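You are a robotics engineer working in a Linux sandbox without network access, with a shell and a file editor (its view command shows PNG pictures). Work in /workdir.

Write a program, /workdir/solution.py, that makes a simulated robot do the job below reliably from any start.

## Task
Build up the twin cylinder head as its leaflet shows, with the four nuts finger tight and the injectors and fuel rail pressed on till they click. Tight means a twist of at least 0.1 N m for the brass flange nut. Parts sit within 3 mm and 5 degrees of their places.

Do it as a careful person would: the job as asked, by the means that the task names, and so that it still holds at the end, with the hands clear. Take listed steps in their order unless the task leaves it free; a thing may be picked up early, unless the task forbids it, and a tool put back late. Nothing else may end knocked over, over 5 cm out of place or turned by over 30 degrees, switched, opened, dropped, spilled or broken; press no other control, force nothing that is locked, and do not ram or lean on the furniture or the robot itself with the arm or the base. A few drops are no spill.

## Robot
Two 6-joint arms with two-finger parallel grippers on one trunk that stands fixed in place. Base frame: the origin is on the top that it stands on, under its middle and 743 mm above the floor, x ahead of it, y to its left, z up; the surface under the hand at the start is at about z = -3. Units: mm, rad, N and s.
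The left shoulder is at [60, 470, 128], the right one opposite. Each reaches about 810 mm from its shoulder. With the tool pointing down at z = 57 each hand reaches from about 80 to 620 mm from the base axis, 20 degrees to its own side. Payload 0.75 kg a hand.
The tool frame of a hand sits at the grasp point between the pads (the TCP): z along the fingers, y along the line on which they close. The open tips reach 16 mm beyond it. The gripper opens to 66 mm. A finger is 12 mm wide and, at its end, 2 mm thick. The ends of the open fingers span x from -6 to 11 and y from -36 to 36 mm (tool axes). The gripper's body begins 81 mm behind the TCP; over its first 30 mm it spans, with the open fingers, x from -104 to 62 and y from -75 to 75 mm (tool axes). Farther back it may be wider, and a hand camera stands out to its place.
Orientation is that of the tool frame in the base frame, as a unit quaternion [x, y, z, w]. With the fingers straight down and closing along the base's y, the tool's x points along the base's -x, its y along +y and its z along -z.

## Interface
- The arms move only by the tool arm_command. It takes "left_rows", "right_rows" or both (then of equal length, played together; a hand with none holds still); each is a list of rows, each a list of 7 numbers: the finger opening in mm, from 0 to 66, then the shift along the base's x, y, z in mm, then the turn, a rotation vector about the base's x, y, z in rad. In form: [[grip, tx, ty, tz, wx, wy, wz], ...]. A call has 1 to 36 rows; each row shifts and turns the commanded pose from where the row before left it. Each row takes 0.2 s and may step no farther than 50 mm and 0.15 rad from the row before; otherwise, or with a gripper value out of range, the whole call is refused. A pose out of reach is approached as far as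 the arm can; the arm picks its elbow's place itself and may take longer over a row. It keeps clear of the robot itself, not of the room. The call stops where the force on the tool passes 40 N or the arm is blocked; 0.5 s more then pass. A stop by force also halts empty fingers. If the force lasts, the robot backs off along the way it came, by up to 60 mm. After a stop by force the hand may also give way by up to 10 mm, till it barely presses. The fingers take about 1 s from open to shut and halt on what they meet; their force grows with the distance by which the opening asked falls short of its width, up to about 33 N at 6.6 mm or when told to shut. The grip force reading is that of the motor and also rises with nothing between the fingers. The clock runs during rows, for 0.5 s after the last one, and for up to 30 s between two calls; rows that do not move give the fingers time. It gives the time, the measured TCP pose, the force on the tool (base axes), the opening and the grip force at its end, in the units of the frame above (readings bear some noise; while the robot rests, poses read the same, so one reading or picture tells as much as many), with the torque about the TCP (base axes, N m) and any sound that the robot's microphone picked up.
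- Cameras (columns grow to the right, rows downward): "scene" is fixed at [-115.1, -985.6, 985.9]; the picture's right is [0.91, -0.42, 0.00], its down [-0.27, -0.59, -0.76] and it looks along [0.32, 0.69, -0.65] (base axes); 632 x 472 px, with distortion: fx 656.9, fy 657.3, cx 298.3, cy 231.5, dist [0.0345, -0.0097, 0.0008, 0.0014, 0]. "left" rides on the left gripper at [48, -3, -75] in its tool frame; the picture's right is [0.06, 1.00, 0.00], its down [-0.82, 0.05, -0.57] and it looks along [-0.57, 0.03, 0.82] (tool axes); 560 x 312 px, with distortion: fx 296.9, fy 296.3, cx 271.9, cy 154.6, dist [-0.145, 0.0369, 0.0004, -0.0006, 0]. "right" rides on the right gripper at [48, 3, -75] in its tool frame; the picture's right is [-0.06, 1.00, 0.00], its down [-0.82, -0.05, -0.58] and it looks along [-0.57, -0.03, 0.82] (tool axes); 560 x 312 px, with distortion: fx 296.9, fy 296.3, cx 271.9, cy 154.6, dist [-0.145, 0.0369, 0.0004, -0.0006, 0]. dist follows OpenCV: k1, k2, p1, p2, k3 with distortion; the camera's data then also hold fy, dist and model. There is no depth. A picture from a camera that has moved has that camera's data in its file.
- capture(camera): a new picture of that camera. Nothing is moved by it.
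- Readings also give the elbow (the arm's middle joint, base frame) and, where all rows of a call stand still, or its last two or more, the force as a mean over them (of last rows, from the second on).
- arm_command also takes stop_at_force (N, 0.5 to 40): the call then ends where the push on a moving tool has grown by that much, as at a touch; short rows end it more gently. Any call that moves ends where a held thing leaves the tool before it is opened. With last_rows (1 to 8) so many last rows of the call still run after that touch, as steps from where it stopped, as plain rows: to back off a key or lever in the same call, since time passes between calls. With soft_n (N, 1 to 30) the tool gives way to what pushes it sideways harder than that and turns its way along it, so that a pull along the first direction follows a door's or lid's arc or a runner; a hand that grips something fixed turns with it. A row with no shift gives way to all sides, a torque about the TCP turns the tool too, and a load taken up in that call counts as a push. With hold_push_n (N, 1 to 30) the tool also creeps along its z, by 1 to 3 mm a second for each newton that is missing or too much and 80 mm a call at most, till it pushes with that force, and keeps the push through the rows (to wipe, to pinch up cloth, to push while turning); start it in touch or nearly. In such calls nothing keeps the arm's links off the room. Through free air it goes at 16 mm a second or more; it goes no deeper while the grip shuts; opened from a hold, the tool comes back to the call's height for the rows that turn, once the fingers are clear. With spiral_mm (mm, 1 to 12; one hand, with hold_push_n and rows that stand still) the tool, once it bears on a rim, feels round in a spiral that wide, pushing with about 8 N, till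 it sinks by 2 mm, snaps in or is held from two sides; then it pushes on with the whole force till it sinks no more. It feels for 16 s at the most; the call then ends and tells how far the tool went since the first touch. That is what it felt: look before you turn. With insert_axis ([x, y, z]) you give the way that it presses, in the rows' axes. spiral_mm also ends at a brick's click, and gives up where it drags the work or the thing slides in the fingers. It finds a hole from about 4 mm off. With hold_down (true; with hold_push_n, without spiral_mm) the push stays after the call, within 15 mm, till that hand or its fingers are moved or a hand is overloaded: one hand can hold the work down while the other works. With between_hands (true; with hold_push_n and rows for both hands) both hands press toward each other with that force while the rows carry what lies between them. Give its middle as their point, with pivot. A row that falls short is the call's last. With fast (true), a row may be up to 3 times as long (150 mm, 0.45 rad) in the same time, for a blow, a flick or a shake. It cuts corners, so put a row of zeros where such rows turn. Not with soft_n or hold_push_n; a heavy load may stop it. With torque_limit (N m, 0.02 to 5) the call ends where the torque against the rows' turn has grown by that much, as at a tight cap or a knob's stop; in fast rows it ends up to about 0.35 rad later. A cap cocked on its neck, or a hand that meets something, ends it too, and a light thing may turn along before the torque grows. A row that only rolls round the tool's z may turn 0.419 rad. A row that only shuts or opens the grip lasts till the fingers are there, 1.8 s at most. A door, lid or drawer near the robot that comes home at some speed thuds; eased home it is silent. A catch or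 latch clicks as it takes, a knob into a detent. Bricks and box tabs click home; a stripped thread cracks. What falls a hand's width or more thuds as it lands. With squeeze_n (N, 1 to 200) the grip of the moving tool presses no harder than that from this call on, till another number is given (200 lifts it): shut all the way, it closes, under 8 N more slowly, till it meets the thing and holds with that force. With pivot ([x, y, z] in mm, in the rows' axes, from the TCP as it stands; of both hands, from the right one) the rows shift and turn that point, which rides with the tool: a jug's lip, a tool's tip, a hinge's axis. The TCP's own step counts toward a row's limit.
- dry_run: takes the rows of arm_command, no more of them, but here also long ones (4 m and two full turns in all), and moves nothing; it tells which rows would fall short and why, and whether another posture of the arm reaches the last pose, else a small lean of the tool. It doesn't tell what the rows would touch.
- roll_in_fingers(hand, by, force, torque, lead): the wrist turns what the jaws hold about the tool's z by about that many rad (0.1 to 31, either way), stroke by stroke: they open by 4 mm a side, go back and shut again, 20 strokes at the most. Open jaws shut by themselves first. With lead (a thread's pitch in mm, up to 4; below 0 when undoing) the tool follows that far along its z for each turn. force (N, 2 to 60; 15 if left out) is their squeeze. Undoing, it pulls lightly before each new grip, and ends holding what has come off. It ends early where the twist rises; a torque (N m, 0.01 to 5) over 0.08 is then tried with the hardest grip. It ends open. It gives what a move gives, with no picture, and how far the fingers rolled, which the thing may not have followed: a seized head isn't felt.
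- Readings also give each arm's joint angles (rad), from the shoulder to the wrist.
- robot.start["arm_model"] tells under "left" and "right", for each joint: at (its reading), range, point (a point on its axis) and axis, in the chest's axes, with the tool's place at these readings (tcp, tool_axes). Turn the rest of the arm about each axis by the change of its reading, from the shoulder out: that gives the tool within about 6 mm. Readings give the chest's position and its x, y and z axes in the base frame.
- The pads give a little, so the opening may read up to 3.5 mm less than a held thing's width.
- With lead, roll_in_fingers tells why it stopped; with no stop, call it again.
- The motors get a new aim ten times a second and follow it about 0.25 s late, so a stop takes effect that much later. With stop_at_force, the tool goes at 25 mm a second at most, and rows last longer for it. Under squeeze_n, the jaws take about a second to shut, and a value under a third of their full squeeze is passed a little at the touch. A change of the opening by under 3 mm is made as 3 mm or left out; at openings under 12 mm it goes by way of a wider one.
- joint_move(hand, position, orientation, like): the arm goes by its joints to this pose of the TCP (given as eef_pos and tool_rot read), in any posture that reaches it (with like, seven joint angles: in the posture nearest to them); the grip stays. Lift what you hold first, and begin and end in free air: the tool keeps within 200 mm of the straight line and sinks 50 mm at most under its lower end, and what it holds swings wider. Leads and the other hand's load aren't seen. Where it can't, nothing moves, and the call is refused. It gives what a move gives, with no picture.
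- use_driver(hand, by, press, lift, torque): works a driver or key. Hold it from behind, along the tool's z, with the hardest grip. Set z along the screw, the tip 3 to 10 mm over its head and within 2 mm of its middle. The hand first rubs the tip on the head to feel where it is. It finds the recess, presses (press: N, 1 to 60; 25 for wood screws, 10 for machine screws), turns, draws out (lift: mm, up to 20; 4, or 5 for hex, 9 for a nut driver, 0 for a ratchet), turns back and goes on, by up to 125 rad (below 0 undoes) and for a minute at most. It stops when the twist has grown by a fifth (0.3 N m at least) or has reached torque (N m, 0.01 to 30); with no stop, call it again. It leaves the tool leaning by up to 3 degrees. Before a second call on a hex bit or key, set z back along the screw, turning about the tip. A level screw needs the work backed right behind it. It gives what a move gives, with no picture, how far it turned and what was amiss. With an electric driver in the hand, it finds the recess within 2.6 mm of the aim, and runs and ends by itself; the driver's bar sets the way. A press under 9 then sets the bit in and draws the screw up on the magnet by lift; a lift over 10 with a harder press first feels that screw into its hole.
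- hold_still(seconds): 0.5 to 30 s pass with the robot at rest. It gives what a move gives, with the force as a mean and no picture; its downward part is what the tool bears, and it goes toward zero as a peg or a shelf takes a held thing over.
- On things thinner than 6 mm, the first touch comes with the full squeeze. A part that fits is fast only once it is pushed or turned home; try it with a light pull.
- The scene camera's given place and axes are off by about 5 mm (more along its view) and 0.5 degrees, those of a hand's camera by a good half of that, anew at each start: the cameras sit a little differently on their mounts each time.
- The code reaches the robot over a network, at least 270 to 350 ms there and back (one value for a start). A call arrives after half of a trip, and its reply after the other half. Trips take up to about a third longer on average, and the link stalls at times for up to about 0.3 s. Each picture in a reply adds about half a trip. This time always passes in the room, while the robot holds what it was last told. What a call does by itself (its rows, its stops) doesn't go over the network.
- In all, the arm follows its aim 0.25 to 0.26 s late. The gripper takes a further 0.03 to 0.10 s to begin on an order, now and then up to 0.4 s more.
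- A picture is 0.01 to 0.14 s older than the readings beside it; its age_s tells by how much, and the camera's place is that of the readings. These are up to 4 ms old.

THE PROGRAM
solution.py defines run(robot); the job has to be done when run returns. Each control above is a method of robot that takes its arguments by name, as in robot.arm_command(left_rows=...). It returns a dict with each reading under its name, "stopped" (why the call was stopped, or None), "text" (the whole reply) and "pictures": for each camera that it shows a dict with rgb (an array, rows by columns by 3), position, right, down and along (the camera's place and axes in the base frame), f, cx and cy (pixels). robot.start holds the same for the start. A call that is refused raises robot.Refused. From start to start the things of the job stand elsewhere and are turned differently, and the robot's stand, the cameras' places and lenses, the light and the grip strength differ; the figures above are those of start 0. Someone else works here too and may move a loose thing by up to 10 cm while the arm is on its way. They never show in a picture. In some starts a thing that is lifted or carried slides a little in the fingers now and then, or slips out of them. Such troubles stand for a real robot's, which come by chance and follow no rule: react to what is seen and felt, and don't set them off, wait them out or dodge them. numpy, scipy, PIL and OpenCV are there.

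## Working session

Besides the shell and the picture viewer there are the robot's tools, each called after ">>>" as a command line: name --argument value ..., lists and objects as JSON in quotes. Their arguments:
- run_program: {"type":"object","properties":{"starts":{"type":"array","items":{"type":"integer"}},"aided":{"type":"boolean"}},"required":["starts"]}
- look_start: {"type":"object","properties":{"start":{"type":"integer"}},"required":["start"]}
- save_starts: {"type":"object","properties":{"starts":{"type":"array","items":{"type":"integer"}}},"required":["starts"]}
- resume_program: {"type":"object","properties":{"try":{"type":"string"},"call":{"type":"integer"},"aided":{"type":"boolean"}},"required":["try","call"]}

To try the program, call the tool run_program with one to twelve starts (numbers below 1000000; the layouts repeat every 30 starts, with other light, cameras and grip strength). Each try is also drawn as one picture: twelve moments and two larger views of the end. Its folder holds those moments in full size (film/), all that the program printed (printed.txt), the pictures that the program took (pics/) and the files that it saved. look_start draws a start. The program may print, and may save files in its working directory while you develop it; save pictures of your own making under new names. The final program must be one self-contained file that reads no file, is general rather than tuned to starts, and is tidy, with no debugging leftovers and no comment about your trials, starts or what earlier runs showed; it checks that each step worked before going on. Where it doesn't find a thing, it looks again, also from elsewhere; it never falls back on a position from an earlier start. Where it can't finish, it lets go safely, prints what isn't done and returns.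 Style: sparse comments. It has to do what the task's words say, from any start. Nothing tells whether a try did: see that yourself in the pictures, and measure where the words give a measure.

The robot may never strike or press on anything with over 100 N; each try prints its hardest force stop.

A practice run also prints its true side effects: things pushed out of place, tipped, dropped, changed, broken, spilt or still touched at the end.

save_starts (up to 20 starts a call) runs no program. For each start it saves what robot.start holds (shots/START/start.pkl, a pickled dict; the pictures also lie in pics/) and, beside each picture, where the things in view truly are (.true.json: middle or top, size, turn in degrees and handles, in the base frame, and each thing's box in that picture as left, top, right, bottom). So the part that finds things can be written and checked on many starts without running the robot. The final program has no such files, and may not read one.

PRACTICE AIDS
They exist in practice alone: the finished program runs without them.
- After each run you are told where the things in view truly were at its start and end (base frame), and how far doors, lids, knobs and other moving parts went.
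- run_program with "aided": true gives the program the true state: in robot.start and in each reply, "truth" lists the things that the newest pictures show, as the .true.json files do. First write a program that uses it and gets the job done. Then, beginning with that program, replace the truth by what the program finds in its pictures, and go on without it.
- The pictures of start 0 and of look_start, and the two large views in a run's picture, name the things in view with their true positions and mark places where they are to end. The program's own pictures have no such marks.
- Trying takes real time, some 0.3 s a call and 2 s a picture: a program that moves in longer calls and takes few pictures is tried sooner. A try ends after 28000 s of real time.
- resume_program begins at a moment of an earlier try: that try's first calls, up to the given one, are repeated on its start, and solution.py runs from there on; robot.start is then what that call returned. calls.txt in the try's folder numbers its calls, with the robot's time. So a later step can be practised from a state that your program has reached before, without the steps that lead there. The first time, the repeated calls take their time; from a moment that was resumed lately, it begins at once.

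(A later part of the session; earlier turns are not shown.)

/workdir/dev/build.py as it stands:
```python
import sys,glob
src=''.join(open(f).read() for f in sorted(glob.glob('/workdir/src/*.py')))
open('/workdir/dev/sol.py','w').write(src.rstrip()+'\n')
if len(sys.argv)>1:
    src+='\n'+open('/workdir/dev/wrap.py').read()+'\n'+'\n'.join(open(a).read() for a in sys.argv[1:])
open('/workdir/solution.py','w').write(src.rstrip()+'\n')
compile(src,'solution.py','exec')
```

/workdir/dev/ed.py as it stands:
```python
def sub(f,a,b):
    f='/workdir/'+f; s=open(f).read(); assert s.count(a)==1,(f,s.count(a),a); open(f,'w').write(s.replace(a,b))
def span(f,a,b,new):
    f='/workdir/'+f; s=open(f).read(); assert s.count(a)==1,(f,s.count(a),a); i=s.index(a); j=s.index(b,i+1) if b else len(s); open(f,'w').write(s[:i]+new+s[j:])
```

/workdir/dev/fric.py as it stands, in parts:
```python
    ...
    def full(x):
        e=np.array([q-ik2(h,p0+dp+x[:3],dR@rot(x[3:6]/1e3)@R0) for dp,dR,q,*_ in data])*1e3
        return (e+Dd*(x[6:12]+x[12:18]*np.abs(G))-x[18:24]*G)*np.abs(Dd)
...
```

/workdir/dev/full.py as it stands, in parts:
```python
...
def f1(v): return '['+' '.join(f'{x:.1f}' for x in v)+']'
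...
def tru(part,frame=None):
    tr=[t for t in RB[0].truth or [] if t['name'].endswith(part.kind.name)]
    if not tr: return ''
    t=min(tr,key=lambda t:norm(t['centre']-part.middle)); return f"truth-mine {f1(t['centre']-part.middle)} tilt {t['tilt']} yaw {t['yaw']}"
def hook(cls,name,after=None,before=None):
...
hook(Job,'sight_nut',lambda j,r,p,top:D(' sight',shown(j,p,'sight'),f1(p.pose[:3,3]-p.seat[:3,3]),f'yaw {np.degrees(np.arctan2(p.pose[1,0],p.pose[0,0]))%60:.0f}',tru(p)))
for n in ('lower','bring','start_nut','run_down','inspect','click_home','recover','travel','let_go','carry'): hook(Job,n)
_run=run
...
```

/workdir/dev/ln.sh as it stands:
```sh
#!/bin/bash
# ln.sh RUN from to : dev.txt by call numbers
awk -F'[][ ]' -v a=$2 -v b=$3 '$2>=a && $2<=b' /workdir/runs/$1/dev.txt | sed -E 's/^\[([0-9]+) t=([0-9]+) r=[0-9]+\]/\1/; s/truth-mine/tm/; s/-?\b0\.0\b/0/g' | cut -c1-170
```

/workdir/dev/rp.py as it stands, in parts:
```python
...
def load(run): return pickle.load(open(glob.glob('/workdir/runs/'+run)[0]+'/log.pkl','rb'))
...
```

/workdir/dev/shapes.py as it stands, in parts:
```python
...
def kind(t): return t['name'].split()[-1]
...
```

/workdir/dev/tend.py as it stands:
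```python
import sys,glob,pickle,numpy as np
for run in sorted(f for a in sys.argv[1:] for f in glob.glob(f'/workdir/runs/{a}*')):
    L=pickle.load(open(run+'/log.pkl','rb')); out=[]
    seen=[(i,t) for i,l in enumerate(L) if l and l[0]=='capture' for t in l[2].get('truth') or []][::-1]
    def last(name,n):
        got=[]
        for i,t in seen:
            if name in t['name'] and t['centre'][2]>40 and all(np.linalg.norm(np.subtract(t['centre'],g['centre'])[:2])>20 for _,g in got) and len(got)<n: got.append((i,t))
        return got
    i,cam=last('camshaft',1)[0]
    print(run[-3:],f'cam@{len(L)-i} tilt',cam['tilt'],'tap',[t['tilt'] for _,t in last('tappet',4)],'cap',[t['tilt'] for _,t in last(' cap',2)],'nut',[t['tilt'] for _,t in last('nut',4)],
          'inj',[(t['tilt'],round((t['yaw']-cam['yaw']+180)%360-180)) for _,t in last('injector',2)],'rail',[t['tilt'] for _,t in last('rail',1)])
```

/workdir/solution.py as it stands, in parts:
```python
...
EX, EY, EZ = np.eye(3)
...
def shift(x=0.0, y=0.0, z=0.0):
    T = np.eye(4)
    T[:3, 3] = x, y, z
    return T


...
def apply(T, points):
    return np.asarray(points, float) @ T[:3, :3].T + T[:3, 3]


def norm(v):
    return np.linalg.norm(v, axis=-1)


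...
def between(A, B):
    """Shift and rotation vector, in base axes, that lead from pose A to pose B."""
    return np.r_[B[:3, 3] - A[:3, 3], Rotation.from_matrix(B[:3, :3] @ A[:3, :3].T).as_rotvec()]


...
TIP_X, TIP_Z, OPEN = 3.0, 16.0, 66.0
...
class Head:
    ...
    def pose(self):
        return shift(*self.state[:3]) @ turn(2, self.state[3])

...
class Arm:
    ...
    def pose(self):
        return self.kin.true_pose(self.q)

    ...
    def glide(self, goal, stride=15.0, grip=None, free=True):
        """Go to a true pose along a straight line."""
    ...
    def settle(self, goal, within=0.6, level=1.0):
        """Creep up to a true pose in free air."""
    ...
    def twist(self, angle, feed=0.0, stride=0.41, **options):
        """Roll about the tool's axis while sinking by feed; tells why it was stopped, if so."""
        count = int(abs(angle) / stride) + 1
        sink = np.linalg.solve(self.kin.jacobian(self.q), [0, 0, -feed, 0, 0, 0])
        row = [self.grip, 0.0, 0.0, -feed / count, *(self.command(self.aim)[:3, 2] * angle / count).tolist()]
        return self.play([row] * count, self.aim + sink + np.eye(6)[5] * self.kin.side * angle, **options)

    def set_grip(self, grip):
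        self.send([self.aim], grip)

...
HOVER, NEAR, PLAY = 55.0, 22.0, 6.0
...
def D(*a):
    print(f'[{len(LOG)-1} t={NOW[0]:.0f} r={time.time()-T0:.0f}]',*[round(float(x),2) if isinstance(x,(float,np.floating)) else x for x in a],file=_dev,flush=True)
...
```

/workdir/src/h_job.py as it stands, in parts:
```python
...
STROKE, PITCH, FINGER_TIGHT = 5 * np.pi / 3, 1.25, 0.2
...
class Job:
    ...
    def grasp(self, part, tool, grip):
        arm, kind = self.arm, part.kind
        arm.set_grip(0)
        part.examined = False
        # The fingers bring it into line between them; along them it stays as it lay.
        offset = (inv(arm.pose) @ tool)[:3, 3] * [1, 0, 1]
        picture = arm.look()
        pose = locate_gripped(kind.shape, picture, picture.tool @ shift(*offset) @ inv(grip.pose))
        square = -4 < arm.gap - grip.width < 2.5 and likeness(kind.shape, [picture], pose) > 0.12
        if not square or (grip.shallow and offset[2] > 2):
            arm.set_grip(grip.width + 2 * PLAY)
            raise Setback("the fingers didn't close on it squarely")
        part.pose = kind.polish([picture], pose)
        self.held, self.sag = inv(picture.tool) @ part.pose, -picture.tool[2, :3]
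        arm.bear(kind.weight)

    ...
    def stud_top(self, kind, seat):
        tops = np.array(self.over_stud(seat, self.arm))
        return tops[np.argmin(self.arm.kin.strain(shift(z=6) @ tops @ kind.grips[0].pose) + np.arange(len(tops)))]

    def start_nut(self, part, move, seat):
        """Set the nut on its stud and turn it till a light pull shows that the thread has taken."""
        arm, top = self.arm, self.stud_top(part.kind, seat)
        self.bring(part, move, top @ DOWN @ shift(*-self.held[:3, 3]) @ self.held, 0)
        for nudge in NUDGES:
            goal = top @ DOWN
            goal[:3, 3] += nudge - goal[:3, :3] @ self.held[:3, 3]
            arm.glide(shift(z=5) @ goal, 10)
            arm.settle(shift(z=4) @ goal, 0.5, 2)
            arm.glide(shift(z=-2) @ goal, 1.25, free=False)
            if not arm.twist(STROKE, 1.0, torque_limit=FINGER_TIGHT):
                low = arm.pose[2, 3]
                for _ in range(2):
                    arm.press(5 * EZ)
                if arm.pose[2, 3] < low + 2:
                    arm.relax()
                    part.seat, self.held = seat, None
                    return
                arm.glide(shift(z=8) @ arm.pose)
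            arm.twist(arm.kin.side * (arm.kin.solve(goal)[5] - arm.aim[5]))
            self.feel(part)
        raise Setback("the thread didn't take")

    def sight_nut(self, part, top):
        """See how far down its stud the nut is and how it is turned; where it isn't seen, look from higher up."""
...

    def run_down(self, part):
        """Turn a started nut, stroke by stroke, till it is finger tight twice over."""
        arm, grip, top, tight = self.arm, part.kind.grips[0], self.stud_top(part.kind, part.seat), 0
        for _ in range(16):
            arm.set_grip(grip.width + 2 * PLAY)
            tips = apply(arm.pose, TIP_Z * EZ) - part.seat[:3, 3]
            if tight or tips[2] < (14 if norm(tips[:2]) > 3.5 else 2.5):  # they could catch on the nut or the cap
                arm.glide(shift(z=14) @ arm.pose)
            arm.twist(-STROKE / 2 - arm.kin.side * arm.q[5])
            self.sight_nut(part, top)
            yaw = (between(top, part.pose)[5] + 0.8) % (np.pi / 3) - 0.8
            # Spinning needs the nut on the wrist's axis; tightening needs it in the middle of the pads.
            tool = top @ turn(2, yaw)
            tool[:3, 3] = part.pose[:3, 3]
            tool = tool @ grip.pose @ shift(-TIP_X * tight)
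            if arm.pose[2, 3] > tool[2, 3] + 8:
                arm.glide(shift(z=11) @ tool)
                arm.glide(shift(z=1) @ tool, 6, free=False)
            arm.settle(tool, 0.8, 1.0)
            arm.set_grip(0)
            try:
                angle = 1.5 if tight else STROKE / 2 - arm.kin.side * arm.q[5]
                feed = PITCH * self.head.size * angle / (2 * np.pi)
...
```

>>> run_program --starts '[2033,206]' --aided true

```text
start 2033: the program ran to its end; ended at 1769 s after 894 calls; force stops 0; side effects: none; picture: runs/052_start2033/film.png
truly, at the start (base frame, mm): shimmed tappet middle [469.0, 70.0, 8.0], turned -169.0 degrees; shimmed tappet middle [215.0, 371.0, 8.0], turned 131.0 degrees; shimmed tappet middle [386.0, 473.0, 8.0], turned -101.0 degrees; shimmed tappet middle [503.0, 251.0, 8.0], turned -165.0 degrees; camshaft middle [301.0, 247.0, 20.0], turned 14.0 degrees; cam bearing cap middle [399.0, -124.0, 5.0], turned 18.0 degrees; cam bearing cap middle [278.0, -155.0, 5.0], turned 103.0 degrees; brass flange nut middle [181.0, 69.0, 2.0], turned 20.0 degrees; brass flange nut middle [166.0, -142.0, 2.0], turned 148.0 degrees; brass flange nut middle [176.0, -48.0, 2.0], turned 46.0 degrees; brass flange nut middle [297.0, -229.0, 2.0], turned -157.0 degrees; port injector middle [122.0, 14.0, 5.0], turned 177.0 degrees; port injector middle [173.0, -212.0, 5.0], turned -107.0 degrees; fuel rail middle [473.0, -388.0, 6.0], turned 126.0 degrees; cylinder head leaflet middle [649.0, 65.0, 127.0], turned -89.0 degrees
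truly, at the end (base frame, mm): shimmed tappet middle [330.0, 42.0, 69.0], turned -106.0 degrees; shimmed tappet middle [329.0, 117.0, 69.0], turned 43.0 degrees; shimmed tappet middle [330.0, 6.0, 69.0], turned 112.0 degrees; shimmed tappet middle [329.0, 81.0, 69.0], turned 54.0 degrees; camshaft middle [329.0, 80.0, 97.0], turned -89.0 degrees; cam bearing cap middle [329.0, 150.0, 106.0], turned -90.0 degrees; cam bearing cap middle [330.0, -27.0, 106.0], turned 91.0 degrees; brass flange nut middle [307.0, 150.0, 121.0], turned 15.0 degrees; brass flange nut middle [309.0, -27.0, 121.0], turned 66.0 degrees; brass flange nut middle [350.0, 150.0, 121.0], turned -51.0 degrees; brass flange nut middle [352.0, -27.0, 121.0], turned 112.0 degrees; port injector middle [255.0, 23.0, 54.0], turned -90.0 degrees; port injector middle [255.0, 98.0, 54.0], turned -91.0 degrees; fuel rail middle [259.0, 61.0, 88.0], turned 91.0 degrees; long lead boot middle [302.0, 548.0, 6.0], turned 1.0 degrees; long lead boot middle [260.0, 540.0, 6.0], turned 1.0 degrees
The cylinder head is built up.

start 206: the program ran to its end; ended at 1827 s after 932 calls; force stops 1, the hardest at 40 N; side effects: none; picture: runs/052_start206/film.png
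truly, at the start (base frame, mm): shimmed tappet middle [372.0, 453.0, 6.0], turned -39.0 degrees; shimmed tappet middle [624.0, 378.0, 6.0], turned 46.0 degrees; shimmed tappet middle [522.0, 339.0, 6.0], turned -46.0 degrees; shimmed tappet middle [355.0, 528.0, 6.0], turned 120.0 degrees; camshaft middle [444.0, 145.0, 15.0], turned -90.0 degrees; cam bearing cap middle [469.0, -72.0, 3.0], turned 148.0 degrees; cam bearing cap middle [527.0, 23.0, 3.0], turned 4.0 degrees; brass flange nut middle [378.0, -87.0, 0.0], turned -58.0 degrees; brass flange nut middle [549.0, -299.0, 0.0], turned 153.0 degrees; brass flange nut middle [342.0, -128.0, 0.0], turned -28.0 degrees; brass flange nut middle [258.0, -276.0, 0.0], turned -31.0 degrees; port injector middle [533.0, -196.0, 3.0], turned -8.0 degrees; port injector middle [87.0, -67.0, 3.0], turned 34.0 degrees; fuel rail middle [394.0, -248.0, 4.0], turned 33.0 degrees; long lead boot middle [303.0, 574.0, 4.0], turned 3.0 degrees; long lead boot middle [261.0, 563.0, 4.0], turned 3.0 degrees
truly, at the end (base frame, mm): shimmed tappet middle [358.0, 33.0, 68.0], turned 90.0 degrees; shimmed tappet middle [352.0, 145.0, 68.0], turned 179.0 degrees; shimmed tappet middle [356.0, 69.0, 68.0], turned -172.0 degrees; shimmed tappet middle [354.0, 109.0, 68.0], turned -142.0 degrees; camshaft middle [354.0, 107.0, 96.0], turned -87.0 degrees; cam bearing cap middle [349.0, 177.0, 105.0], turned -87.0 degrees; cam bearing cap middle [360.0, 1.0, 105.0], turned 93.0 degrees; brass flange nut middle [382.0, 2.0, 120.0], turned -104.0 degrees; brass flange nut middle [339.0, -1.0, 120.0], turned -91.0 degrees; brass flange nut middle [328.0, 176.0, 120.0], turned 163.0 degrees; brass flange nut middle [371.0, 179.0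, 120.0], turned 156.0 degrees; port injector middle [283.0, 47.0, 53.0], turned -87.0 degrees; port injector middle [278.0, 122.0, 53.0], turned -86.0 degrees; fuel rail middle [284.0, 85.0, 87.0], turned 94.0 degrees; long lead boot middle [303.0, 574.0, 4.0], turned 3.0 degrees; long lead boot middle [261.0, 563.0, 4.0], turned 3.0 degrees
The cylinder head is built up.
```

```bash
cd /workdir && for d in runs/052_*; do echo $d inject $(grep -c INJECT $d/dev.txt) relook $(grep -c RELOOK $d/dev.txt); grep -B1 "SETBACK\|passed its" $d/dev.txt | sed -E 's/^\[([0-9]+) t=([0-9]+) r=[0-9]+\]/\1/; s/truth-mine/tm/' | cut -c1-120 | head -14; grep -A1 INJECT $d/dev.txt | grep sight | sed -E 's/.*sight ([0-9.]+) (\[[^]]*\]).*/\1\2/' | tr '\n' ' '; echo; done; python3 dev/tend.py 052
```

```text
runs/052_start2033 inject 7 relook 0
214 plan right cost 7 grip 20 from [280.2 -151.6 3.7] (6.0, 0, 0) stage [150.0 -75.0 -5.1]
217 SETBACK in spot : it wasn't where it should be
0.50[-0.6 0.4 3.8] 0.64[-0.5 0.4 1.9] 0.45[1.3 -0.6 4.0] 0.55[0.1 -0.0 6.2] 0.54[0.3 0.1 1.9] 0.54[-0.0 -0.4 -0.0] 0.57[-0.4 -0.7 2.1] 
runs/052_start206 inject 7 relook 1
225  misfit 0.42 [-0.2 1.1 -0.8] [-0.2 4.3 0.1] tm [-2.1 9.9 0.6] tilt 4 yaw -87.0
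225 SETBACK in inspect : it doesn't sit right
--
604 INJECT aside
605   ! {'stopped': 'stopped in row 3 (right hand): the force on the tool passed its limit at 40 N (the readings are fro
605 SETBACK in run_down : the arm was blocked
--
687   ! {'stopped': 'stopped in row 1 (right hand): the arm was blocked (hand on something outside)'}
687 SETBACK in run_down : the arm was blocked
0.69[-0.2 0.4 2.0] 0.61[-0.3 0.0 1.5] 0.59[-0.6 -0.0 4.2] 0.80[-0.4 -0.4 4.0] 0.64[-0.3 0.1 6.4] 0.72[-0.4 0.1 0.1] 
033 cam@2 tilt 1 tap [0, 0, 0, 0] cap [0, 0] nut [0, 0, 0, 0] inj [(0, -2), (0, -1)] rail [0]
206 cam@2 tilt 0 tap [0, 0, 0, 0] cap [0, 0] nut [0, 0, 0, 0] inj [(0, 1), (0, 0)] rail [0]
```

```bash
cd /workdir && python3 - <<'E'
import pickle,numpy as np
for run,n in (('052_start206',687),('052_start206',605),('044_start177',557),('039_start162',422)):
    L=pickle.load(open(f'runs/{run}/log.pkl','rb')); print(run)
    for i in range(n-3,n+1):
        k,a,r=L[i][:3]
        if k!='arm_command': print(i,k); continue
        h='left' if 'left_rows' in a else 'right'; R=np.array(a[h+'_rows'])
        print(i,len(R),round(R[0,0]),R[:,1:4].sum(0).round(1),round(R[:,6].sum(),2),r[h+'_eef_pos'],np.round(r[h+'_force']),r[h+'_finger_gap'],str(r['stopped'])[30:48])
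E
```

```text
052_start206
684 1 24 [ 0.1  0.1 -1.6] -0.0 [363.6, 12.3, 148.2] [-5. 21.  5.] 21.1 
685 1 24 [ 15.6 -11.5  -6.9] -0.03 [363.7, 11.9, 148.1] [-6. 26.  7.] 20.3 
686 1 24 [ 16.6 -10.2 -17.1] -0.03 [363.4, 11.9, 147.8] [-24.   9.   5.] 20.3 
687 1 24 [ 14.8 -11.7 -11.1] -0.03 [362.5, 12.7, 148.3] [-3. -6. -3.] 23.6  the arm was block
052_start206
602 13 0 [ 0.  0. -1.] -5.17 [338.1, -1.8, 137.4] [-1.  1.  0.] 11.3 
603 1 24 [0. 0. 0.] 0.0 [337.7, -2.3, 135.7] [-1. -1.  1.] 24.3 
604 13 24 [0. 0. 0.] 5.23 [361.0, -22.1, 130.6] [  7. -13.   4.] 22.1 
605 3 24 [-2.7 -4.5  7.4] -0.01 [357.7, -21.4, 133.4] [ 1. -0.  1.] 24.3  the force on the 
044_start177
554 5 24 [  0.1 -11.2  -9.6] 0.21 [316.6, -226.9, 155.7] [3. 3. 1.] 24.1 
555 5 24 [ -3.6   7.5 -21. ] -0.04 [315.6, -224.7, 150.7] [-3. -9. 22.] 22.8 
556 1 24 [-0.4  0.4 -1. ] -0.0 [315.5, -224.7, 150.7] [-2. -9. 25.] 22.8 
557 1 24 [-3.4  4.8 -6.4] -0.01 [315.4, -225.5, 151.0] [ 2. -2.  8.] 23.8  the force on the 
039_start162
419 1 25 [-5.4 -3.  -7.5] -0.02 [326.1, 91.6, 153.8] [ 2.  8. 12.] 24.1 
420 1 25 [ -6.4  -1.5 -11.5] -0.01 [325.8, 91.1, 153.7] [ 8.  5. 20.] 23.5 
421 1 25 [-5.1 -2.8 -6.9] -0.01 [325.7, 90.9, 153.8] [10.  8. 31.] 23.3 
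422 1 25 [-5.1 -2.2 -7.5] -0.0 [325.4, 91.4, 154.2] [-2.  3. -2.] 25.0 the force on the t
```

```bash
cd /workdir && grep HEAD runs/052_start206/dev.txt | cut -c1-80; bash dev/ln.sh 052_start206 585 622 | cut -c1-100; bash dev/ln.sh 052_start206 672 686 | cut -c1-100; python3 - <<'E'
import pickle,numpy as np,glob
out=[]
for d in sorted(g for r in('039','040','044','046','052') for g in glob.glob(f'runs/{r}_*/log.pkl')):
    L=pickle.load(open(d,'rb'))
    for i,(k,a,r,*_) in enumerate(L):
        if k!='arm_command' or 'torque_limit' in a: continue
        h='left' if 'left_rows' in a else 'right'; R=np.array(a[h+'_rows'])
        if len(R)>3 and not R[:,1:4].any() and R[0,0]>15:
            m=np.subtract(r[h+'_eef_pos'],L[i-1][2][h+'_eef_pos']); out.append((round(np.hypot(*m[:2]),1),round(m[2],1),d[5:17],i))
out.sort(reverse=True); print(len(out),*[' '.join(map(str,o)) for o in out[:12]],sep=' | ')
E
```

```text
[82 t=152 r=136] HEAD [357.0 86.8 69.1 3.4 94.3] pics 25 missing [0, 0, 0, 0, 0,
585   twist q6 2.61 [-22.9 -94.3 71.9] gap 11.3  [124.0]
588  sight 0.59 [-0.1 0 3.8] yaw 25 tm [-1.3 1.9 0.4] tilt 0 yaw 89.0
595   twist q6 2.60 [-23.8 -94.9 70.6] gap 11.3  [123.0]
598  sight 0.63 [-0.4 -0.1 2.1] yaw 25 tm [-1.1 2.1 1.1] tilt 0 yaw 149.0
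602   twist q6 2.60 [-23.0 -93.9 69.7] gap 11.3  [122.0]
604 INJECT aside
605   ! {'stopped': 'stopped in row 3 (right hand): the force on the tool passed its limit at 40 N (
605 SETBACK in run_down : the arm was blocked
612  sight 0.52 [-0.9 -0.3 0.4] yaw 44 tm [-0.5 2.2 1.8] tilt 0 yaw -141.0
619   twist q6 2.61 [-23.4 -94.3 68.2] gap 11.3  [121.0]
622  sight 0.57 [0.4 0.3 2.0] yaw 27 tm [-1.8 1.6 -0.8] tilt 0 yaw -31.0
673   twist q6 2.60 [21.8 -94.7 74.1] gap 11.5  [126.0]
674   press [0 0 5.0] [22.5 -95.6 74.5] gap 11.5
675   press [0 0 5.0] [22.4 -95.8 74.1] gap 11.5
678 INJECT aside
681  sight 0.80 [-0.4 -0.4 4.0] yaw 22 tm [-1.4 2.8 2.2] tilt 0 yaw -35.0
1010 | 30.6 -5.1 052_start206 604 | 20.3 -9.6 044_start176 576 | 8.3 -4.1 039_start145 685 | 4.1 2.1 040_start174 486 | 3.7 -0.6 046_start189 727 | 3.4 3.8 040_start151 427 | 3.4 0.5 040_start174 402 | 3.2 -0.6 040_start186 674 | 3.1 0.1 046_start189 744 | 3.0 9.2 044_start184 523 | 3.0 5.2 039_start143 623 | 3.0 4.0 046_start192 480
```

```bash
cd /workdir && python3 - <<'E'
import sys; sys.path.insert(0,'dev')
from ed import *
span('src/h_job.py','    def run_down(','            yaw = (between(top','''    def wind_back(self, part, clear):
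        """Open the fingers and wind the wrist back, well over the cap and, if need be, clear of the nut."""
        arm = self.arm
        arm.set_grip(part.kind.grips[0].width + 2 * PLAY)
        tips = apply(arm.pose, TIP_Z * EZ)
        level = part.pose[2, 3] + 18 if clear or norm(tips[:2] - part.seat[:2, 3]) > 3.5 else part.seat[2, 3] + 10
        if tips[2] < level - 2:
            arm.glide(shift(z=level - tips[2]) @ arm.pose)
        arm.twist(-STROKE / 2 - arm.kin.side * arm.q[5])

    def straddle(self, tool):
        """Bring the open fingers round a nut on its stud; False if they are held up or too far aside."""
        arm = self.arm
        if arm.pose[2, 3] > tool[2, 3] + 8:
            arm.glide(shift(z=12) @ tool)
            arm.settle(shift(z=12) @ tool, 1.5, 3)
            arm.glide(shift(z=1) @ tool, 6, free=False)
            if arm.pose[2, 3] > tool[2, 3] + 5:
                return False
        if norm(between(arm.pose, tool)[:2]) > 4.5:
            return False
        arm.settle(tool, 0.8, 1.0)
        return True

    def run_down(self, part):
        """Turn a started nut, stroke by stroke, till it is finger tight twice over."""
        arm, grip, top = self.arm, part.kind.grips[0], self.stud_top(part.kind, part.seat)
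        tight, ready = 0, True
        for _ in range(20):
            self.wind_back(part, tight or not ready)
            self.sight_nut(part, top)
''')
span('src/h_job.py','            tool = tool @ grip.pose @ shift(-TIP_X * tight)','            arm.set_grip(0)\n            try:','''            ready = self.straddle(tool @ grip.pose @ shift(-TIP_X * tight))
            if not ready:
                continue
''')
sub('src/h_job.py','part.seat, self.held = seat, None','part.pose, part.seat, self.held = top, seat, None')
sub('dev/full.py',"for n in ('lower',","hook(Job,'straddle',lambda j,r,t:r or D('  NOT READY',f1(between(t,j.arm.pose)[:3])))\nfor n in ('lower',")
E
python3 dev/build.py && awk 'length>120' solution.py | wc -l; sed -n '/def run_down/,/step by step/p' src/h_job.py; python3 dev/build.py dev/full.py
```

```text
0
    def run_down(self, part):
        """Turn a started nut, stroke by stroke, till it is finger tight twice over."""
        arm, grip, top = self.arm, part.kind.grips[0], self.stud_top(part.kind, part.seat)
        tight, ready = 0, True
        for _ in range(20):
            self.wind_back(part, tight or not ready)
            self.sight_nut(part, top)
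            yaw = (between(top, part.pose)[5] + 0.8) % (np.pi / 3) - 0.8
            # Spinning needs the nut on the wrist's axis; tightening needs it in the middle of the pads.
            tool = top @ turn(2, yaw)
            tool[:3, 3] = part.pose[:3, 3]
            ready = self.straddle(tool @ grip.pose @ shift(-TIP_X * tight))
            if not ready:
                continue
            arm.set_grip(0)
            try:
                angle = 1.5 if tight else STROKE / 2 - arm.kin.side * arm.q[5]
                feed = PITCH * self.head.size * angle / (2 * np.pi)
                stopped = arm.twist(angle, feed, 0.1 if tight else 0.41, torque_limit=FINGER_TIGHT) or ""
                tight = tight + 1 if "torque" in stopped else int(bool(stopped))
            except Slip:
                tight = 1
            if tight == 2 and part.pose[2, 3] < part.seat[2, 3] + 3:
                return self.let_go(part.kind.play)
            tight = min(tight, 1)
        if part.pose[2, 3] > top[2, 3] - 2:
            part.seat = None
        raise Setback("it didn't come tight")

    # -------- step by step
```

>>> run_program --starts '[201,203,204,205,236,207,208,209]' --aided true

```text
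start 201: the program ran to its end; ended at 1727 s after 886 calls; force stops 0; side effects: none; picture: runs/053_start201/film.png
truly, at the start (base frame, mm): shimmed tappet middle [489.0, 469.0, 11.0], turned 82.0 degrees; shimmed tappet middle [362.0, 325.0, 11.0], turned 94.0 degrees; shimmed tappet middle [537.0, 144.0, 11.0], turned 154.0 degrees; shimmed tappet middle [703.0, 271.0, 11.0], turned 134.0 degrees; camshaft middle [455.0, 293.0, 23.0], turned -82.0 degrees; cam bearing cap middle [470.0, 70.0, 7.0], turned -168.0 degrees; cam bearing cap middle [514.0, -22.0, 7.0], turned -25.0 degrees; brass flange nut middle [131.0, -168.0, 4.0], turned 50.0 degrees; brass flange nut middle [453.0, -125.0, 4.0], turned -125.0 degrees; brass flange nut middle [423.0, -186.0, 4.0], turned 28.0 degrees; brass flange nut middle [174.0, -244.0, 4.0], turned 108.0 degrees; port injector middle [514.0, -235.0, 7.0], turned -59.0 degrees; port injector middle [254.0, -271.0, 7.0], turned -4.0 degrees; fuel rail middle [226.0, -85.0, 8.0], turned -22.0 degrees; cylinder head leaflet middle [684.0, 3.0, 136.0], turned -96.0 degrees
truly, at the end (base frame, mm): shimmed tappet middle [368.0, 57.0, 73.0], turned -160.0 degrees; shimmed tappet middle [360.0, -19.0, 73.0], turned -29.0 degrees; shimmed tappet middle [364.0, 17.0, 73.0], turned -11.0 degrees; camshaft middle [368.0, 55.0, 102.0], turned -96.0 degrees; cam bearing cap middle [375.0, 127.0, 111.0], turned -97.0 degrees; cam bearing cap middle [356.0, -53.0, 111.0], turned -97.0 degrees; brass flange nut middle [354.0, 130.0, 127.0], turned -37.0 degrees; brass flange nut middle [334.0, -51.0, 127.0], turned 133.0 degrees; brass flange nut middle [378.0, -55.0, 127.0], turned 117.0 degrees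; brass flange nut middle [398.0, 125.0, 127.0], turned -42.0 degrees; port injector middle [286.0, 7.0, 58.0], turned -98.0 degrees; port injector middle [294.0, 84.0, 58.0], turned -98.0 degrees; fuel rail middle [294.0, 45.0, 93.0], turned 84.0 degrees; long lead boot middle [352.0, 520.0, 8.0], turned -6.0 degrees; long lead boot middle [312.0, 533.0, 8.0], turned -6.0 degrees; long lead boot middle [395.0, 524.0, 8.0], turned -6.0 degrees
The cylinder head is built up.

start 203: the program ran to its end; ended at 1634 s after 840 calls; force stops 0; side effects: none; picture: runs/053_start203/film.png
truly, at the start (base frame, mm): shimmed tappet middle [469.0, 70.0, 8.0], turned -169.0 degrees; shimmed tappet middle [215.0, 371.0, 8.0], turned 131.0 degrees; shimmed tappet middle [386.0, 473.0, 8.0], turned -101.0 degrees; shimmed tappet middle [503.0, 251.0, 8.0], turned -165.0 degrees; camshaft middle [301.0, 247.0, 20.0], turned 14.0 degrees; cam bearing cap middle [399.0, -124.0, 5.0], turned 18.0 degrees; cam bearing cap middle [278.0, -155.0, 5.0], turned 103.0 degrees; brass flange nut middle [181.0, 69.0, 2.0], turned 20.0 degrees; brass flange nut middle [166.0, -142.0, 2.0], turned 148.0 degrees; brass flange nut middle [176.0, -48.0, 2.0], turned 46.0 degrees; brass flange nut middle [297.0, -229.0, 2.0], turned -157.0 degrees; port injector middle [122.0, 14.0, 5.0], turned 177.0 degrees; port injector middle [173.0, -212.0, 5.0], turned -107.0 degrees; fuel rail middle [473.0, -388.0, 6.0], turned 126.0 degrees; cylinder head leaflet middle [649.0, 65.0, 127.0], turned -89.0 degrees
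truly, at the end (base frame, mm): shimmed tappet middle [329.0, 42.0, 69.0], turned 72.0 degrees; shimmed tappet middle [329.0, 117.0, 69.0], turned 58.0 degrees; shimmed tappet middle [330.0, 6.0, 69.0], turned 125.0 degrees; shimmed tappet middle [329.0, 81.0, 69.0], turned 33.0 degrees; camshaft middle [329.0, 81.0, 97.0], turned -89.0 degrees; cam bearing cap middle [330.0, -27.0, 106.0], turned -90.0 degrees; cam bearing cap middle [328.0, 150.0, 106.0], turned -90.0 degrees; brass flange nut middle [307.0, 150.0, 121.0], turned 14.0 degrees; brass flange nut middle [309.0, -27.0, 121.0], turned -132.0 degrees; brass flange nut middle [350.0, 150.0, 121.0], turned -113.0 degrees; brass flange nut middle [352.0, -27.0, 121.0], turned -66.0 degrees; port injector middle [255.0, 23.0, 54.0], turned -90.0 degrees; port injector middle [255.0, 99.0, 54.0], turned -91.0 degrees; fuel rail middle [259.0, 61.0, 88.0], turned 91.0 degrees; long lead boot middle [302.0, 548.0, 6.0], turned 1.0 degrees; long lead boot middle [260.0, 540.0, 6.0], turned 1.0 degrees
The cylinder head is built up.

start 204: the program ran to its end; ended at 1526 s after 790 calls; force stops 0; side effects: none; picture: runs/053_start204/film.png
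truly, at the start (base frame, mm): shimmed tappet middle [176.0, 172.0, 10.0], turned 120.0 degrees; shimmed tappet middle [393.0, -65.0, 10.0], turned -46.0 degrees; shimmed tappet middle [429.0, 70.0, 10.0], turned 167.0 degrees; shimmed tappet middle [414.0, 293.0, 10.0], turned -6.0 degrees; camshaft middle [339.0, 175.0, 35.0], turned 174.0 degrees; cam bearing cap middle [165.0, -237.0, 7.0], turned 120.0 degrees; cam bearing cap middle [421.0, -185.0, 7.0], turned 96.0 degrees; brass flange nut middle [396.0, -133.0, 4.0], turned 73.0 degrees; brass flange nut middle [325.0, -282.0, 4.0], turned -69.0 degrees; brass flange nut middle [138.0, -293.0, 4.0], turned -169.0 degrees; port injector middle [244.0, -272.0, 7.0], turned -25.0 degrees; port injector middle [85.0, -62.0, 7.0], turned 52.0 degrees; fuel rail middle [384.0, -470.0, 8.0], turned 85.0 degrees; cylinder head leaflet middle [594.0, -78.0, 136.0], turned -96.0 degrees; long lead boot middle [261.0, 439.0, 8.0], turned -6.0 degrees
truly, at the end (base frame, mm): shimmed tappet middle [274.0, -64.0, 70.0], turned -55.0 degrees; shimmed tappet middle [271.0, -98.0, 70.0], turned -130.0 degrees; shimmed tappet middle [282.0, 10.0, 70.0], turned -171.0 degrees; shimmed tappet middle [278.0, -25.0, 70.0], turned -89.0 degrees; camshaft middle [278.0, -25.0, 98.0], turned -96.0 degrees; cam bearing cap middle [267.0, -131.0, 107.0], turned -97.0 degrees; cam bearing cap middle [285.0, 42.0, 107.0], turned 84.0 degrees; brass flange nut middle [246.0, -129.0, 121.0], turned -62.0 degrees; brass flange nut middle [264.0, 44.0, 121.0], turned 126.0 degrees; brass flange nut middle [306.0, 40.0, 121.0], turned -10.0 degrees; brass flange nut middle [288.0, -133.0, 121.0], turned -18.0 degrees; port injector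 middle [200.0, -74.0, 56.0], turned -97.0 degrees; port injector middle [207.0, 0.0, 56.0], turned -94.0 degrees; fuel rail middle [207.0, -37.0, 89.0], turned 84.0 degrees; long lead boot middle [304.0, 442.0, 8.0], turned -6.0 degrees; long lead boot middle [261.0, 439.0, 8.0], turned -6.0 degrees
The cylinder head is built up.

start 205: the program ran to its end; ended at 1709 s after 866 calls; force stops 0; side effects: none; picture: runs/053_start205/film.png
truly, at the start (base frame, mm): shimmed tappet middle [501.0, 217.0, 8.0], turned 131.0 degrees; shimmed tappet middle [244.0, 125.0, 8.0], turned 61.0 degrees; shimmed tappet middle [290.0, 453.0, 8.0], turned 75.0 degrees; shimmed tappet middle [302.0, 369.0, 8.0], turned 130.0 degrees; camshaft middle [415.0, 292.0, 33.0], turned 178.0 degrees; cam bearing cap middle [221.0, 3.0, 5.0], turned -41.0 degrees; cam bearing cap middle [342.0, -157.0, 5.0], turned 42.0 degrees; brass flange nut middle [430.0, -171.0, 2.0], turned 137.0 degrees; brass flange nut middle [454.0, -220.0, 2.0], turned -133.0 degrees; brass flange nut middle [469.0, -17.0, 2.0], turned 142.0 degrees; brass flange nut middle [475.0, -106.0, 2.0], turned -32.0 degrees; port injector middle [342.0, -332.0, 5.0], turned -61.0 degrees; port injector middle [337.0, -75.0, 5.0], turned 56.0 degrees; fuel rail middle [151.0, -152.0, 6.0], turned -155.0 degrees; cylinder head leaflet middle [669.0, 13.0, 129.0], turned -90.0 degrees
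truly, at the end (base frame, mm): shimmed tappet middle [370.0, 123.0, 69.0], turned -171.0 degrees; shimmed tappet middle [369.0, 88.0, 69.0], turned -125.0 degrees; shimmed tappet middle [368.0, 48.0, 69.0], turned -139.0 degrees; shimmed tappet middle [366.0, 13.0, 69.0], turned 169.0 degrees; camshaft middle [369.0, 86.0, 97.0], turned -92.0 degrees; cam bearing cap middle [370.0, 156.0, 106.0], turned 88.0 degrees; cam bearing cap middle [365.0, -20.0, 106.0], turned -92.0 degrees; brass flange nut middle [349.0, 156.0, 121.0], turned -60.0 degrees; brass flange nut middle [392.0, 155.0, 121.0], turned 110.0 degrees; port injector middle [293.0, 33.0, 54.0], turned -91.0 degrees; port injector middle [295.0, 107.0, 54.0], turned -88.0 degrees; fuel rail middle [298.0, 70.0, 88.0], turned 89.0 degrees; long lead boot middle [318.0, 549.0, 6.0], turned -2.0 degrees; long lead boot middle [360.0, 555.0, 6.0], turned -2.0 degrees; long lead boot middle [276.0, 558.0, 6.0], turned -2.0 degrees; long lead boot middle [234.0, 551.0, 6.0], turned -2.0 degrees
The cylinder head is built up.

start 236: the program ran to its end; ended at 1737 s after 897 calls; force stops 0; side effects: none; picture: runs/053_start236/film.png
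truly, at the start (base frame, mm): shimmed tappet middle [372.0, 453.0, 6.0], turned -39.0 degrees; shimmed tappet middle [624.0, 378.0, 6.0], turned 46.0 degrees; shimmed tappet middle [522.0, 339.0, 6.0], turned -46.0 degrees; shimmed tappet middle [355.0, 528.0, 6.0], turned 120.0 degrees; camshaft middle [444.0, 145.0, 15.0], turned -90.0 degrees; cam bearing cap middle [469.0, -72.0, 3.0], turned 148.0 degrees; cam bearing cap middle [527.0, 23.0, 3.0], turned 4.0 degrees; brass flange nut middle [378.0, -87.0, 0.0], turned -58.0 degrees; brass flange nut middle [549.0, -299.0, 0.0], turned 153.0 degrees; brass flange nut middle [342.0, -128.0, 0.0], turned -28.0 degrees; brass flange nut middle [258.0, -276.0, 0.0], turned -31.0 degrees; port injector middle [533.0, -196.0, 3.0], turned -8.0 degrees; port injector middle [87.0, -67.0, 3.0], turned 34.0 degrees; fuel rail middle [394.0, -248.0, 4.0], turned 33.0 degrees; long lead boot middle [303.0, 574.0, 4.0], turned 3.0 degrees; long lead boot middle [261.0, 563.0, 4.0], turned 3.0 degrees
truly, at the end (base frame, mm): shimmed tappet middle [356.0, 69.0, 68.0], turned 55.0 degrees; shimmed tappet middle [354.0, 109.0, 68.0], turned -32.0 degrees; shimmed tappet middle [359.0, 33.0, 68.0], turned -74.0 degrees; shimmed tappet middle [352.0, 145.0, 68.0], turned 69.0 degrees; camshaft middle [354.0, 107.0, 96.0], turned -87.0 degrees; cam bearing cap middle [350.0, 177.0, 105.0], turned 93.0 degrees; cam bearing cap middle [361.0, 1.0, 105.0], turned 94.0 degrees; brass flange nut middle [382.0, 2.0, 120.0], turned 78.0 degrees; brass flange nut middle [339.0, -1.0, 120.0], turned -92.0 degrees; brass flange nut middle [328.0, 176.0, 120.0], turned 160.0 degrees; brass flange nut middle [371.0, 179.0, 120.0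], turned 156.0 degrees; port injector middle [283.0, 47.0, 53.0], turned -85.0 degrees; port injector middle [278.0, 122.0, 53.0], turned -85.0 degrees; fuel rail middle [284.0, 85.0, 87.0], turned 94.0 degrees; long lead boot middle [303.0, 574.0, 4.0], turned 3.0 degrees; long lead boot middle [261.0, 563.0, 4.0], turned 3.0 degrees
The cylinder head is built up.

start 207: the program ran to its end; ended at 1749 s after 847 calls; force stops 0; side effects: none; picture: runs/053_start207/film.png
truly, at the start (base frame, mm): shimmed tappet middle [85.0, 125.0, 10.0], turned -2.0 degrees; shimmed tappet middle [116.0, -89.0, 10.0], turned 154.0 degrees; shimmed tappet middle [333.0, 236.0, 10.0], turned 51.0 degrees; shimmed tappet middle [415.0, 162.0, 10.0], turned -8.0 degrees; camshaft middle [367.0, 95.0, 36.0], turned -178.0 degrees; cam bearing cap middle [394.0, -370.0, 6.0], turned -64.0 degrees; cam bearing cap middle [455.0, -100.0, 6.0], turned 86.0 degrees; brass flange nut middle [577.0, -416.0, 3.0], turned 126.0 degrees; brass flange nut middle [204.0, -246.0, 3.0], turned 163.0 degrees; brass flange nut middle [387.0, -300.0, 3.0], turned -65.0 degrees; port injector middle [434.0, -47.0, 6.0], turned -112.0 degrees; port injector middle [538.0, -320.0, 6.0], turned 7.0 degrees; fuel rail middle [485.0, -192.0, 7.0], turned -44.0 degrees; firing order chart middle [607.0, 599.0, 128.0], turned -88.0 degrees; long lead boot middle [168.0, 341.0, 7.0], turned 2.0 degrees; cylinder head leaflet middle [659.0, -126.0, 124.0], turned -88.0 degrees
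truly, at the end (base frame, mm): shimmed tappet middle [337.0, -152.0, 73.0], turned 120.0 degrees; shimmed tappet middle [338.0, -189.0, 73.0], turned -51.0 degrees; shimmed tappet middle [333.0, -74.0, 73.0], turned -144.0 degrees; shimmed tappet middle [335.0, -111.0, 73.0], turned -75.0 degrees; camshaft middle [335.0, -113.0, 102.0], turned -88.0 degrees; cam bearing cap middle [332.0, -40.0, 111.0], turned -88.0 degrees; cam bearing cap middle [339.0, -224.0, 111.0], turned 92.0 degrees; brass flange nut middle [355.0, -39.0, 127.0], turned -104.0 degrees; brass flange nut middle [310.0, -41.0, 127.0], turned -156.0 degrees; brass flange nut middle [317.0, -224.0, 127.0], turned 73.0 degrees; brass flange nut middle [362.0, -222.0, 127.0], turned 0.0 degrees; port injector middle [260.0, -173.0, 58.0], turned -89.0 degrees; port injector middle [257.0, -96.0, 58.0], turned -88.0 degrees; fuel rail middle [263.0, -134.0, 93.0], turned 93.0 degrees; long lead boot middle [209.0, 351.0, 7.0], turned 2.0 degrees; firing order chart middle [607.0, 599.0, 128.0], turned -88.0 degrees
The cylinder head is built up.

start 208: the program ran to its end; ended at 1736 s after 869 calls; force stops 0; side effects: none; picture: runs/053_start208/film.png
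truly, at the start (base frame, mm): shimmed tappet middle [157.0, -62.0, 10.0], turned -37.0 degrees; shimmed tappet middle [614.0, 147.0, 10.0], turned 126.0 degrees; shimmed tappet middle [476.0, -112.0, 10.0], turned 12.0 degrees; shimmed tappet middle [501.0, 11.0, 10.0], turned 156.0 degrees; camshaft middle [142.0, 223.0, 23.0], turned 141.0 degrees; cam bearing cap middle [320.0, -294.0, 7.0], turned -123.0 degrees; cam bearing cap middle [461.0, -252.0, 7.0], turned 176.0 degrees; brass flange nut middle [384.0, -291.0, 4.0], turned -52.0 degrees; brass flange nut middle [111.0, -282.0, 4.0], turned 169.0 degrees; brass flange nut middle [368.0, -432.0, 4.0], turned 19.0 degrees; brass flange nut middle [253.0, -301.0, 4.0], turned -126.0 degrees; port injector middle [405.0, -226.0, 7.0], turned -28.0 degrees; port injector middle [108.0, -183.0, 7.0], turned 54.0 degrees; fuel rail middle [537.0, -511.0, 8.0], turned -175.0 degrees; long lead boot middle [328.0, 378.0, 7.0], turned -4.0 degrees; long lead boot middle [285.0, 373.0, 7.0], turned -4.0 degrees
truly, at the end (base frame, mm): shimmed tappet middle [322.0, -50.0, 77.0], turned -176.0 degrees; shimmed tappet middle [314.0, -170.0, 77.0], turned 77.0 degrees; shimmed tappet middle [319.0, -88.0, 77.0], turned -70.0 degrees; shimmed tappet middle [316.0, -131.0, 77.0], turned 57.0 degrees; camshaft middle [319.0, -91.0, 107.0], turned -94.0 degrees; cam bearing cap middle [310.0, -206.0, 117.0], turned -93.0 degrees; cam bearing cap middle [324.0, -14.0, 117.0], turned 86.0 degrees; brass flange nut middle [287.0, -204.0, 133.0], turned 166.0 degrees; brass flange nut middle [348.0, -16.0, 133.0], turned 146.0 degrees; brass flange nut middle [301.0, -13.0, 133.0], turned 118.0 degrees; brass flange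 nut middle [334.0, -207.0, 133.0], turned 94.0 degrees; port injector middle [234.0, -145.0, 61.0], turned -93.0 degrees; port injector middle [240.0, -64.0, 61.0], turned -93.0 degrees; fuel rail middle [241.0, -104.0, 97.0], turned 86.0 degrees; long lead boot middle [328.0, 378.0, 7.0], turned -4.0 degrees; long lead boot middle [285.0, 373.0, 7.0], turned -4.0 degrees
The cylinder head is built up.

start 209: the program ran to its end; ended at 1896 s after 1010 calls; force stops 0; side effects: none; picture: runs/053_start209/film.png
truly, at the start (base frame, mm): shimmed tappet middle [382.0, 303.0, 6.0], turned -111.0 degrees; shimmed tappet middle [109.0, 146.0, 6.0], turned 178.0 degrees; shimmed tappet middle [211.0, 212.0, 6.0], turned -28.0 degrees; shimmed tappet middle [519.0, -31.0, 6.0], turned -173.0 degrees; camshaft middle [287.0, 53.0, 15.0], turned -172.0 degrees; cam bearing cap middle [449.0, -288.0, 3.0], turned 18.0 degrees; cam bearing cap middle [477.0, -427.0, 3.0], turned 113.0 degrees; brass flange nut middle [395.0, -348.0, 0.0], turned 176.0 degrees; brass flange nut middle [164.0, -214.0, 0.0], turned 122.0 degrees; brass flange nut middle [607.0, -413.0, 0.0], turned 89.0 degrees; brass flange nut middle [344.0, -456.0, 0.0], turned 114.0 degrees; port injector middle [428.0, -554.0, 3.0], turned 126.0 degrees; port injector middle [344.0, -300.0, 3.0], turned 71.0 degrees; fuel rail middle [698.0, -363.0, 4.0], turned -29.0 degrees; long lead boot middle [302.0, 373.0, 4.0], turned 5.0 degrees; long lead boot middle [261.0, 361.0, 4.0], turned 5.0 degrees
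truly, at the end (base frame, mm): shimmed tappet middle [368.0, -90.0, 66.0], turned -154.0 degrees; shimmed tappet middle [371.0, -129.0, 66.0], turned -161.0 degrees; shimmed tappet middle [365.0, -56.0, 66.0], turned 55.0 degrees; camshaft middle [368.0, -90.0, 93.0], turned -85.0 degrees; cam bearing cap middle [378.0, -197.0, 102.0], turned 95.0 degrees; cam bearing cap middle [362.0, -23.0, 102.0], turned 95.0 degrees; brass flange nut middle [357.0, -198.0, 117.0], turned 147.0 degrees; brass flange nut middle [383.0, -21.0, 117.0], turned 90.0 degrees; brass flange nut middle [341.0, -25.0, 117.0], turned 17.0 degrees; brass flange nut middle [399.0, -194.0, 117.0], turned 134.0 degrees; port injector middle [301.0, -153.0, 51.0], turned -83.0 degrees; port injector middle [294.0, -80.0, 51.0], turned -85.0 degrees; fuel rail middle [301.0, -116.0, 85.0], turned 95.0 degrees; long lead boot middle [302.0, 373.0, 4.0], turned 5.0 degrees; long lead boot middle [261.0, 361.0, 4.0], turned 5.0 degrees; long lead boot middle [219.0, 365.0, 4.0], turned 5.0 degrees
The cylinder head is built up.
```

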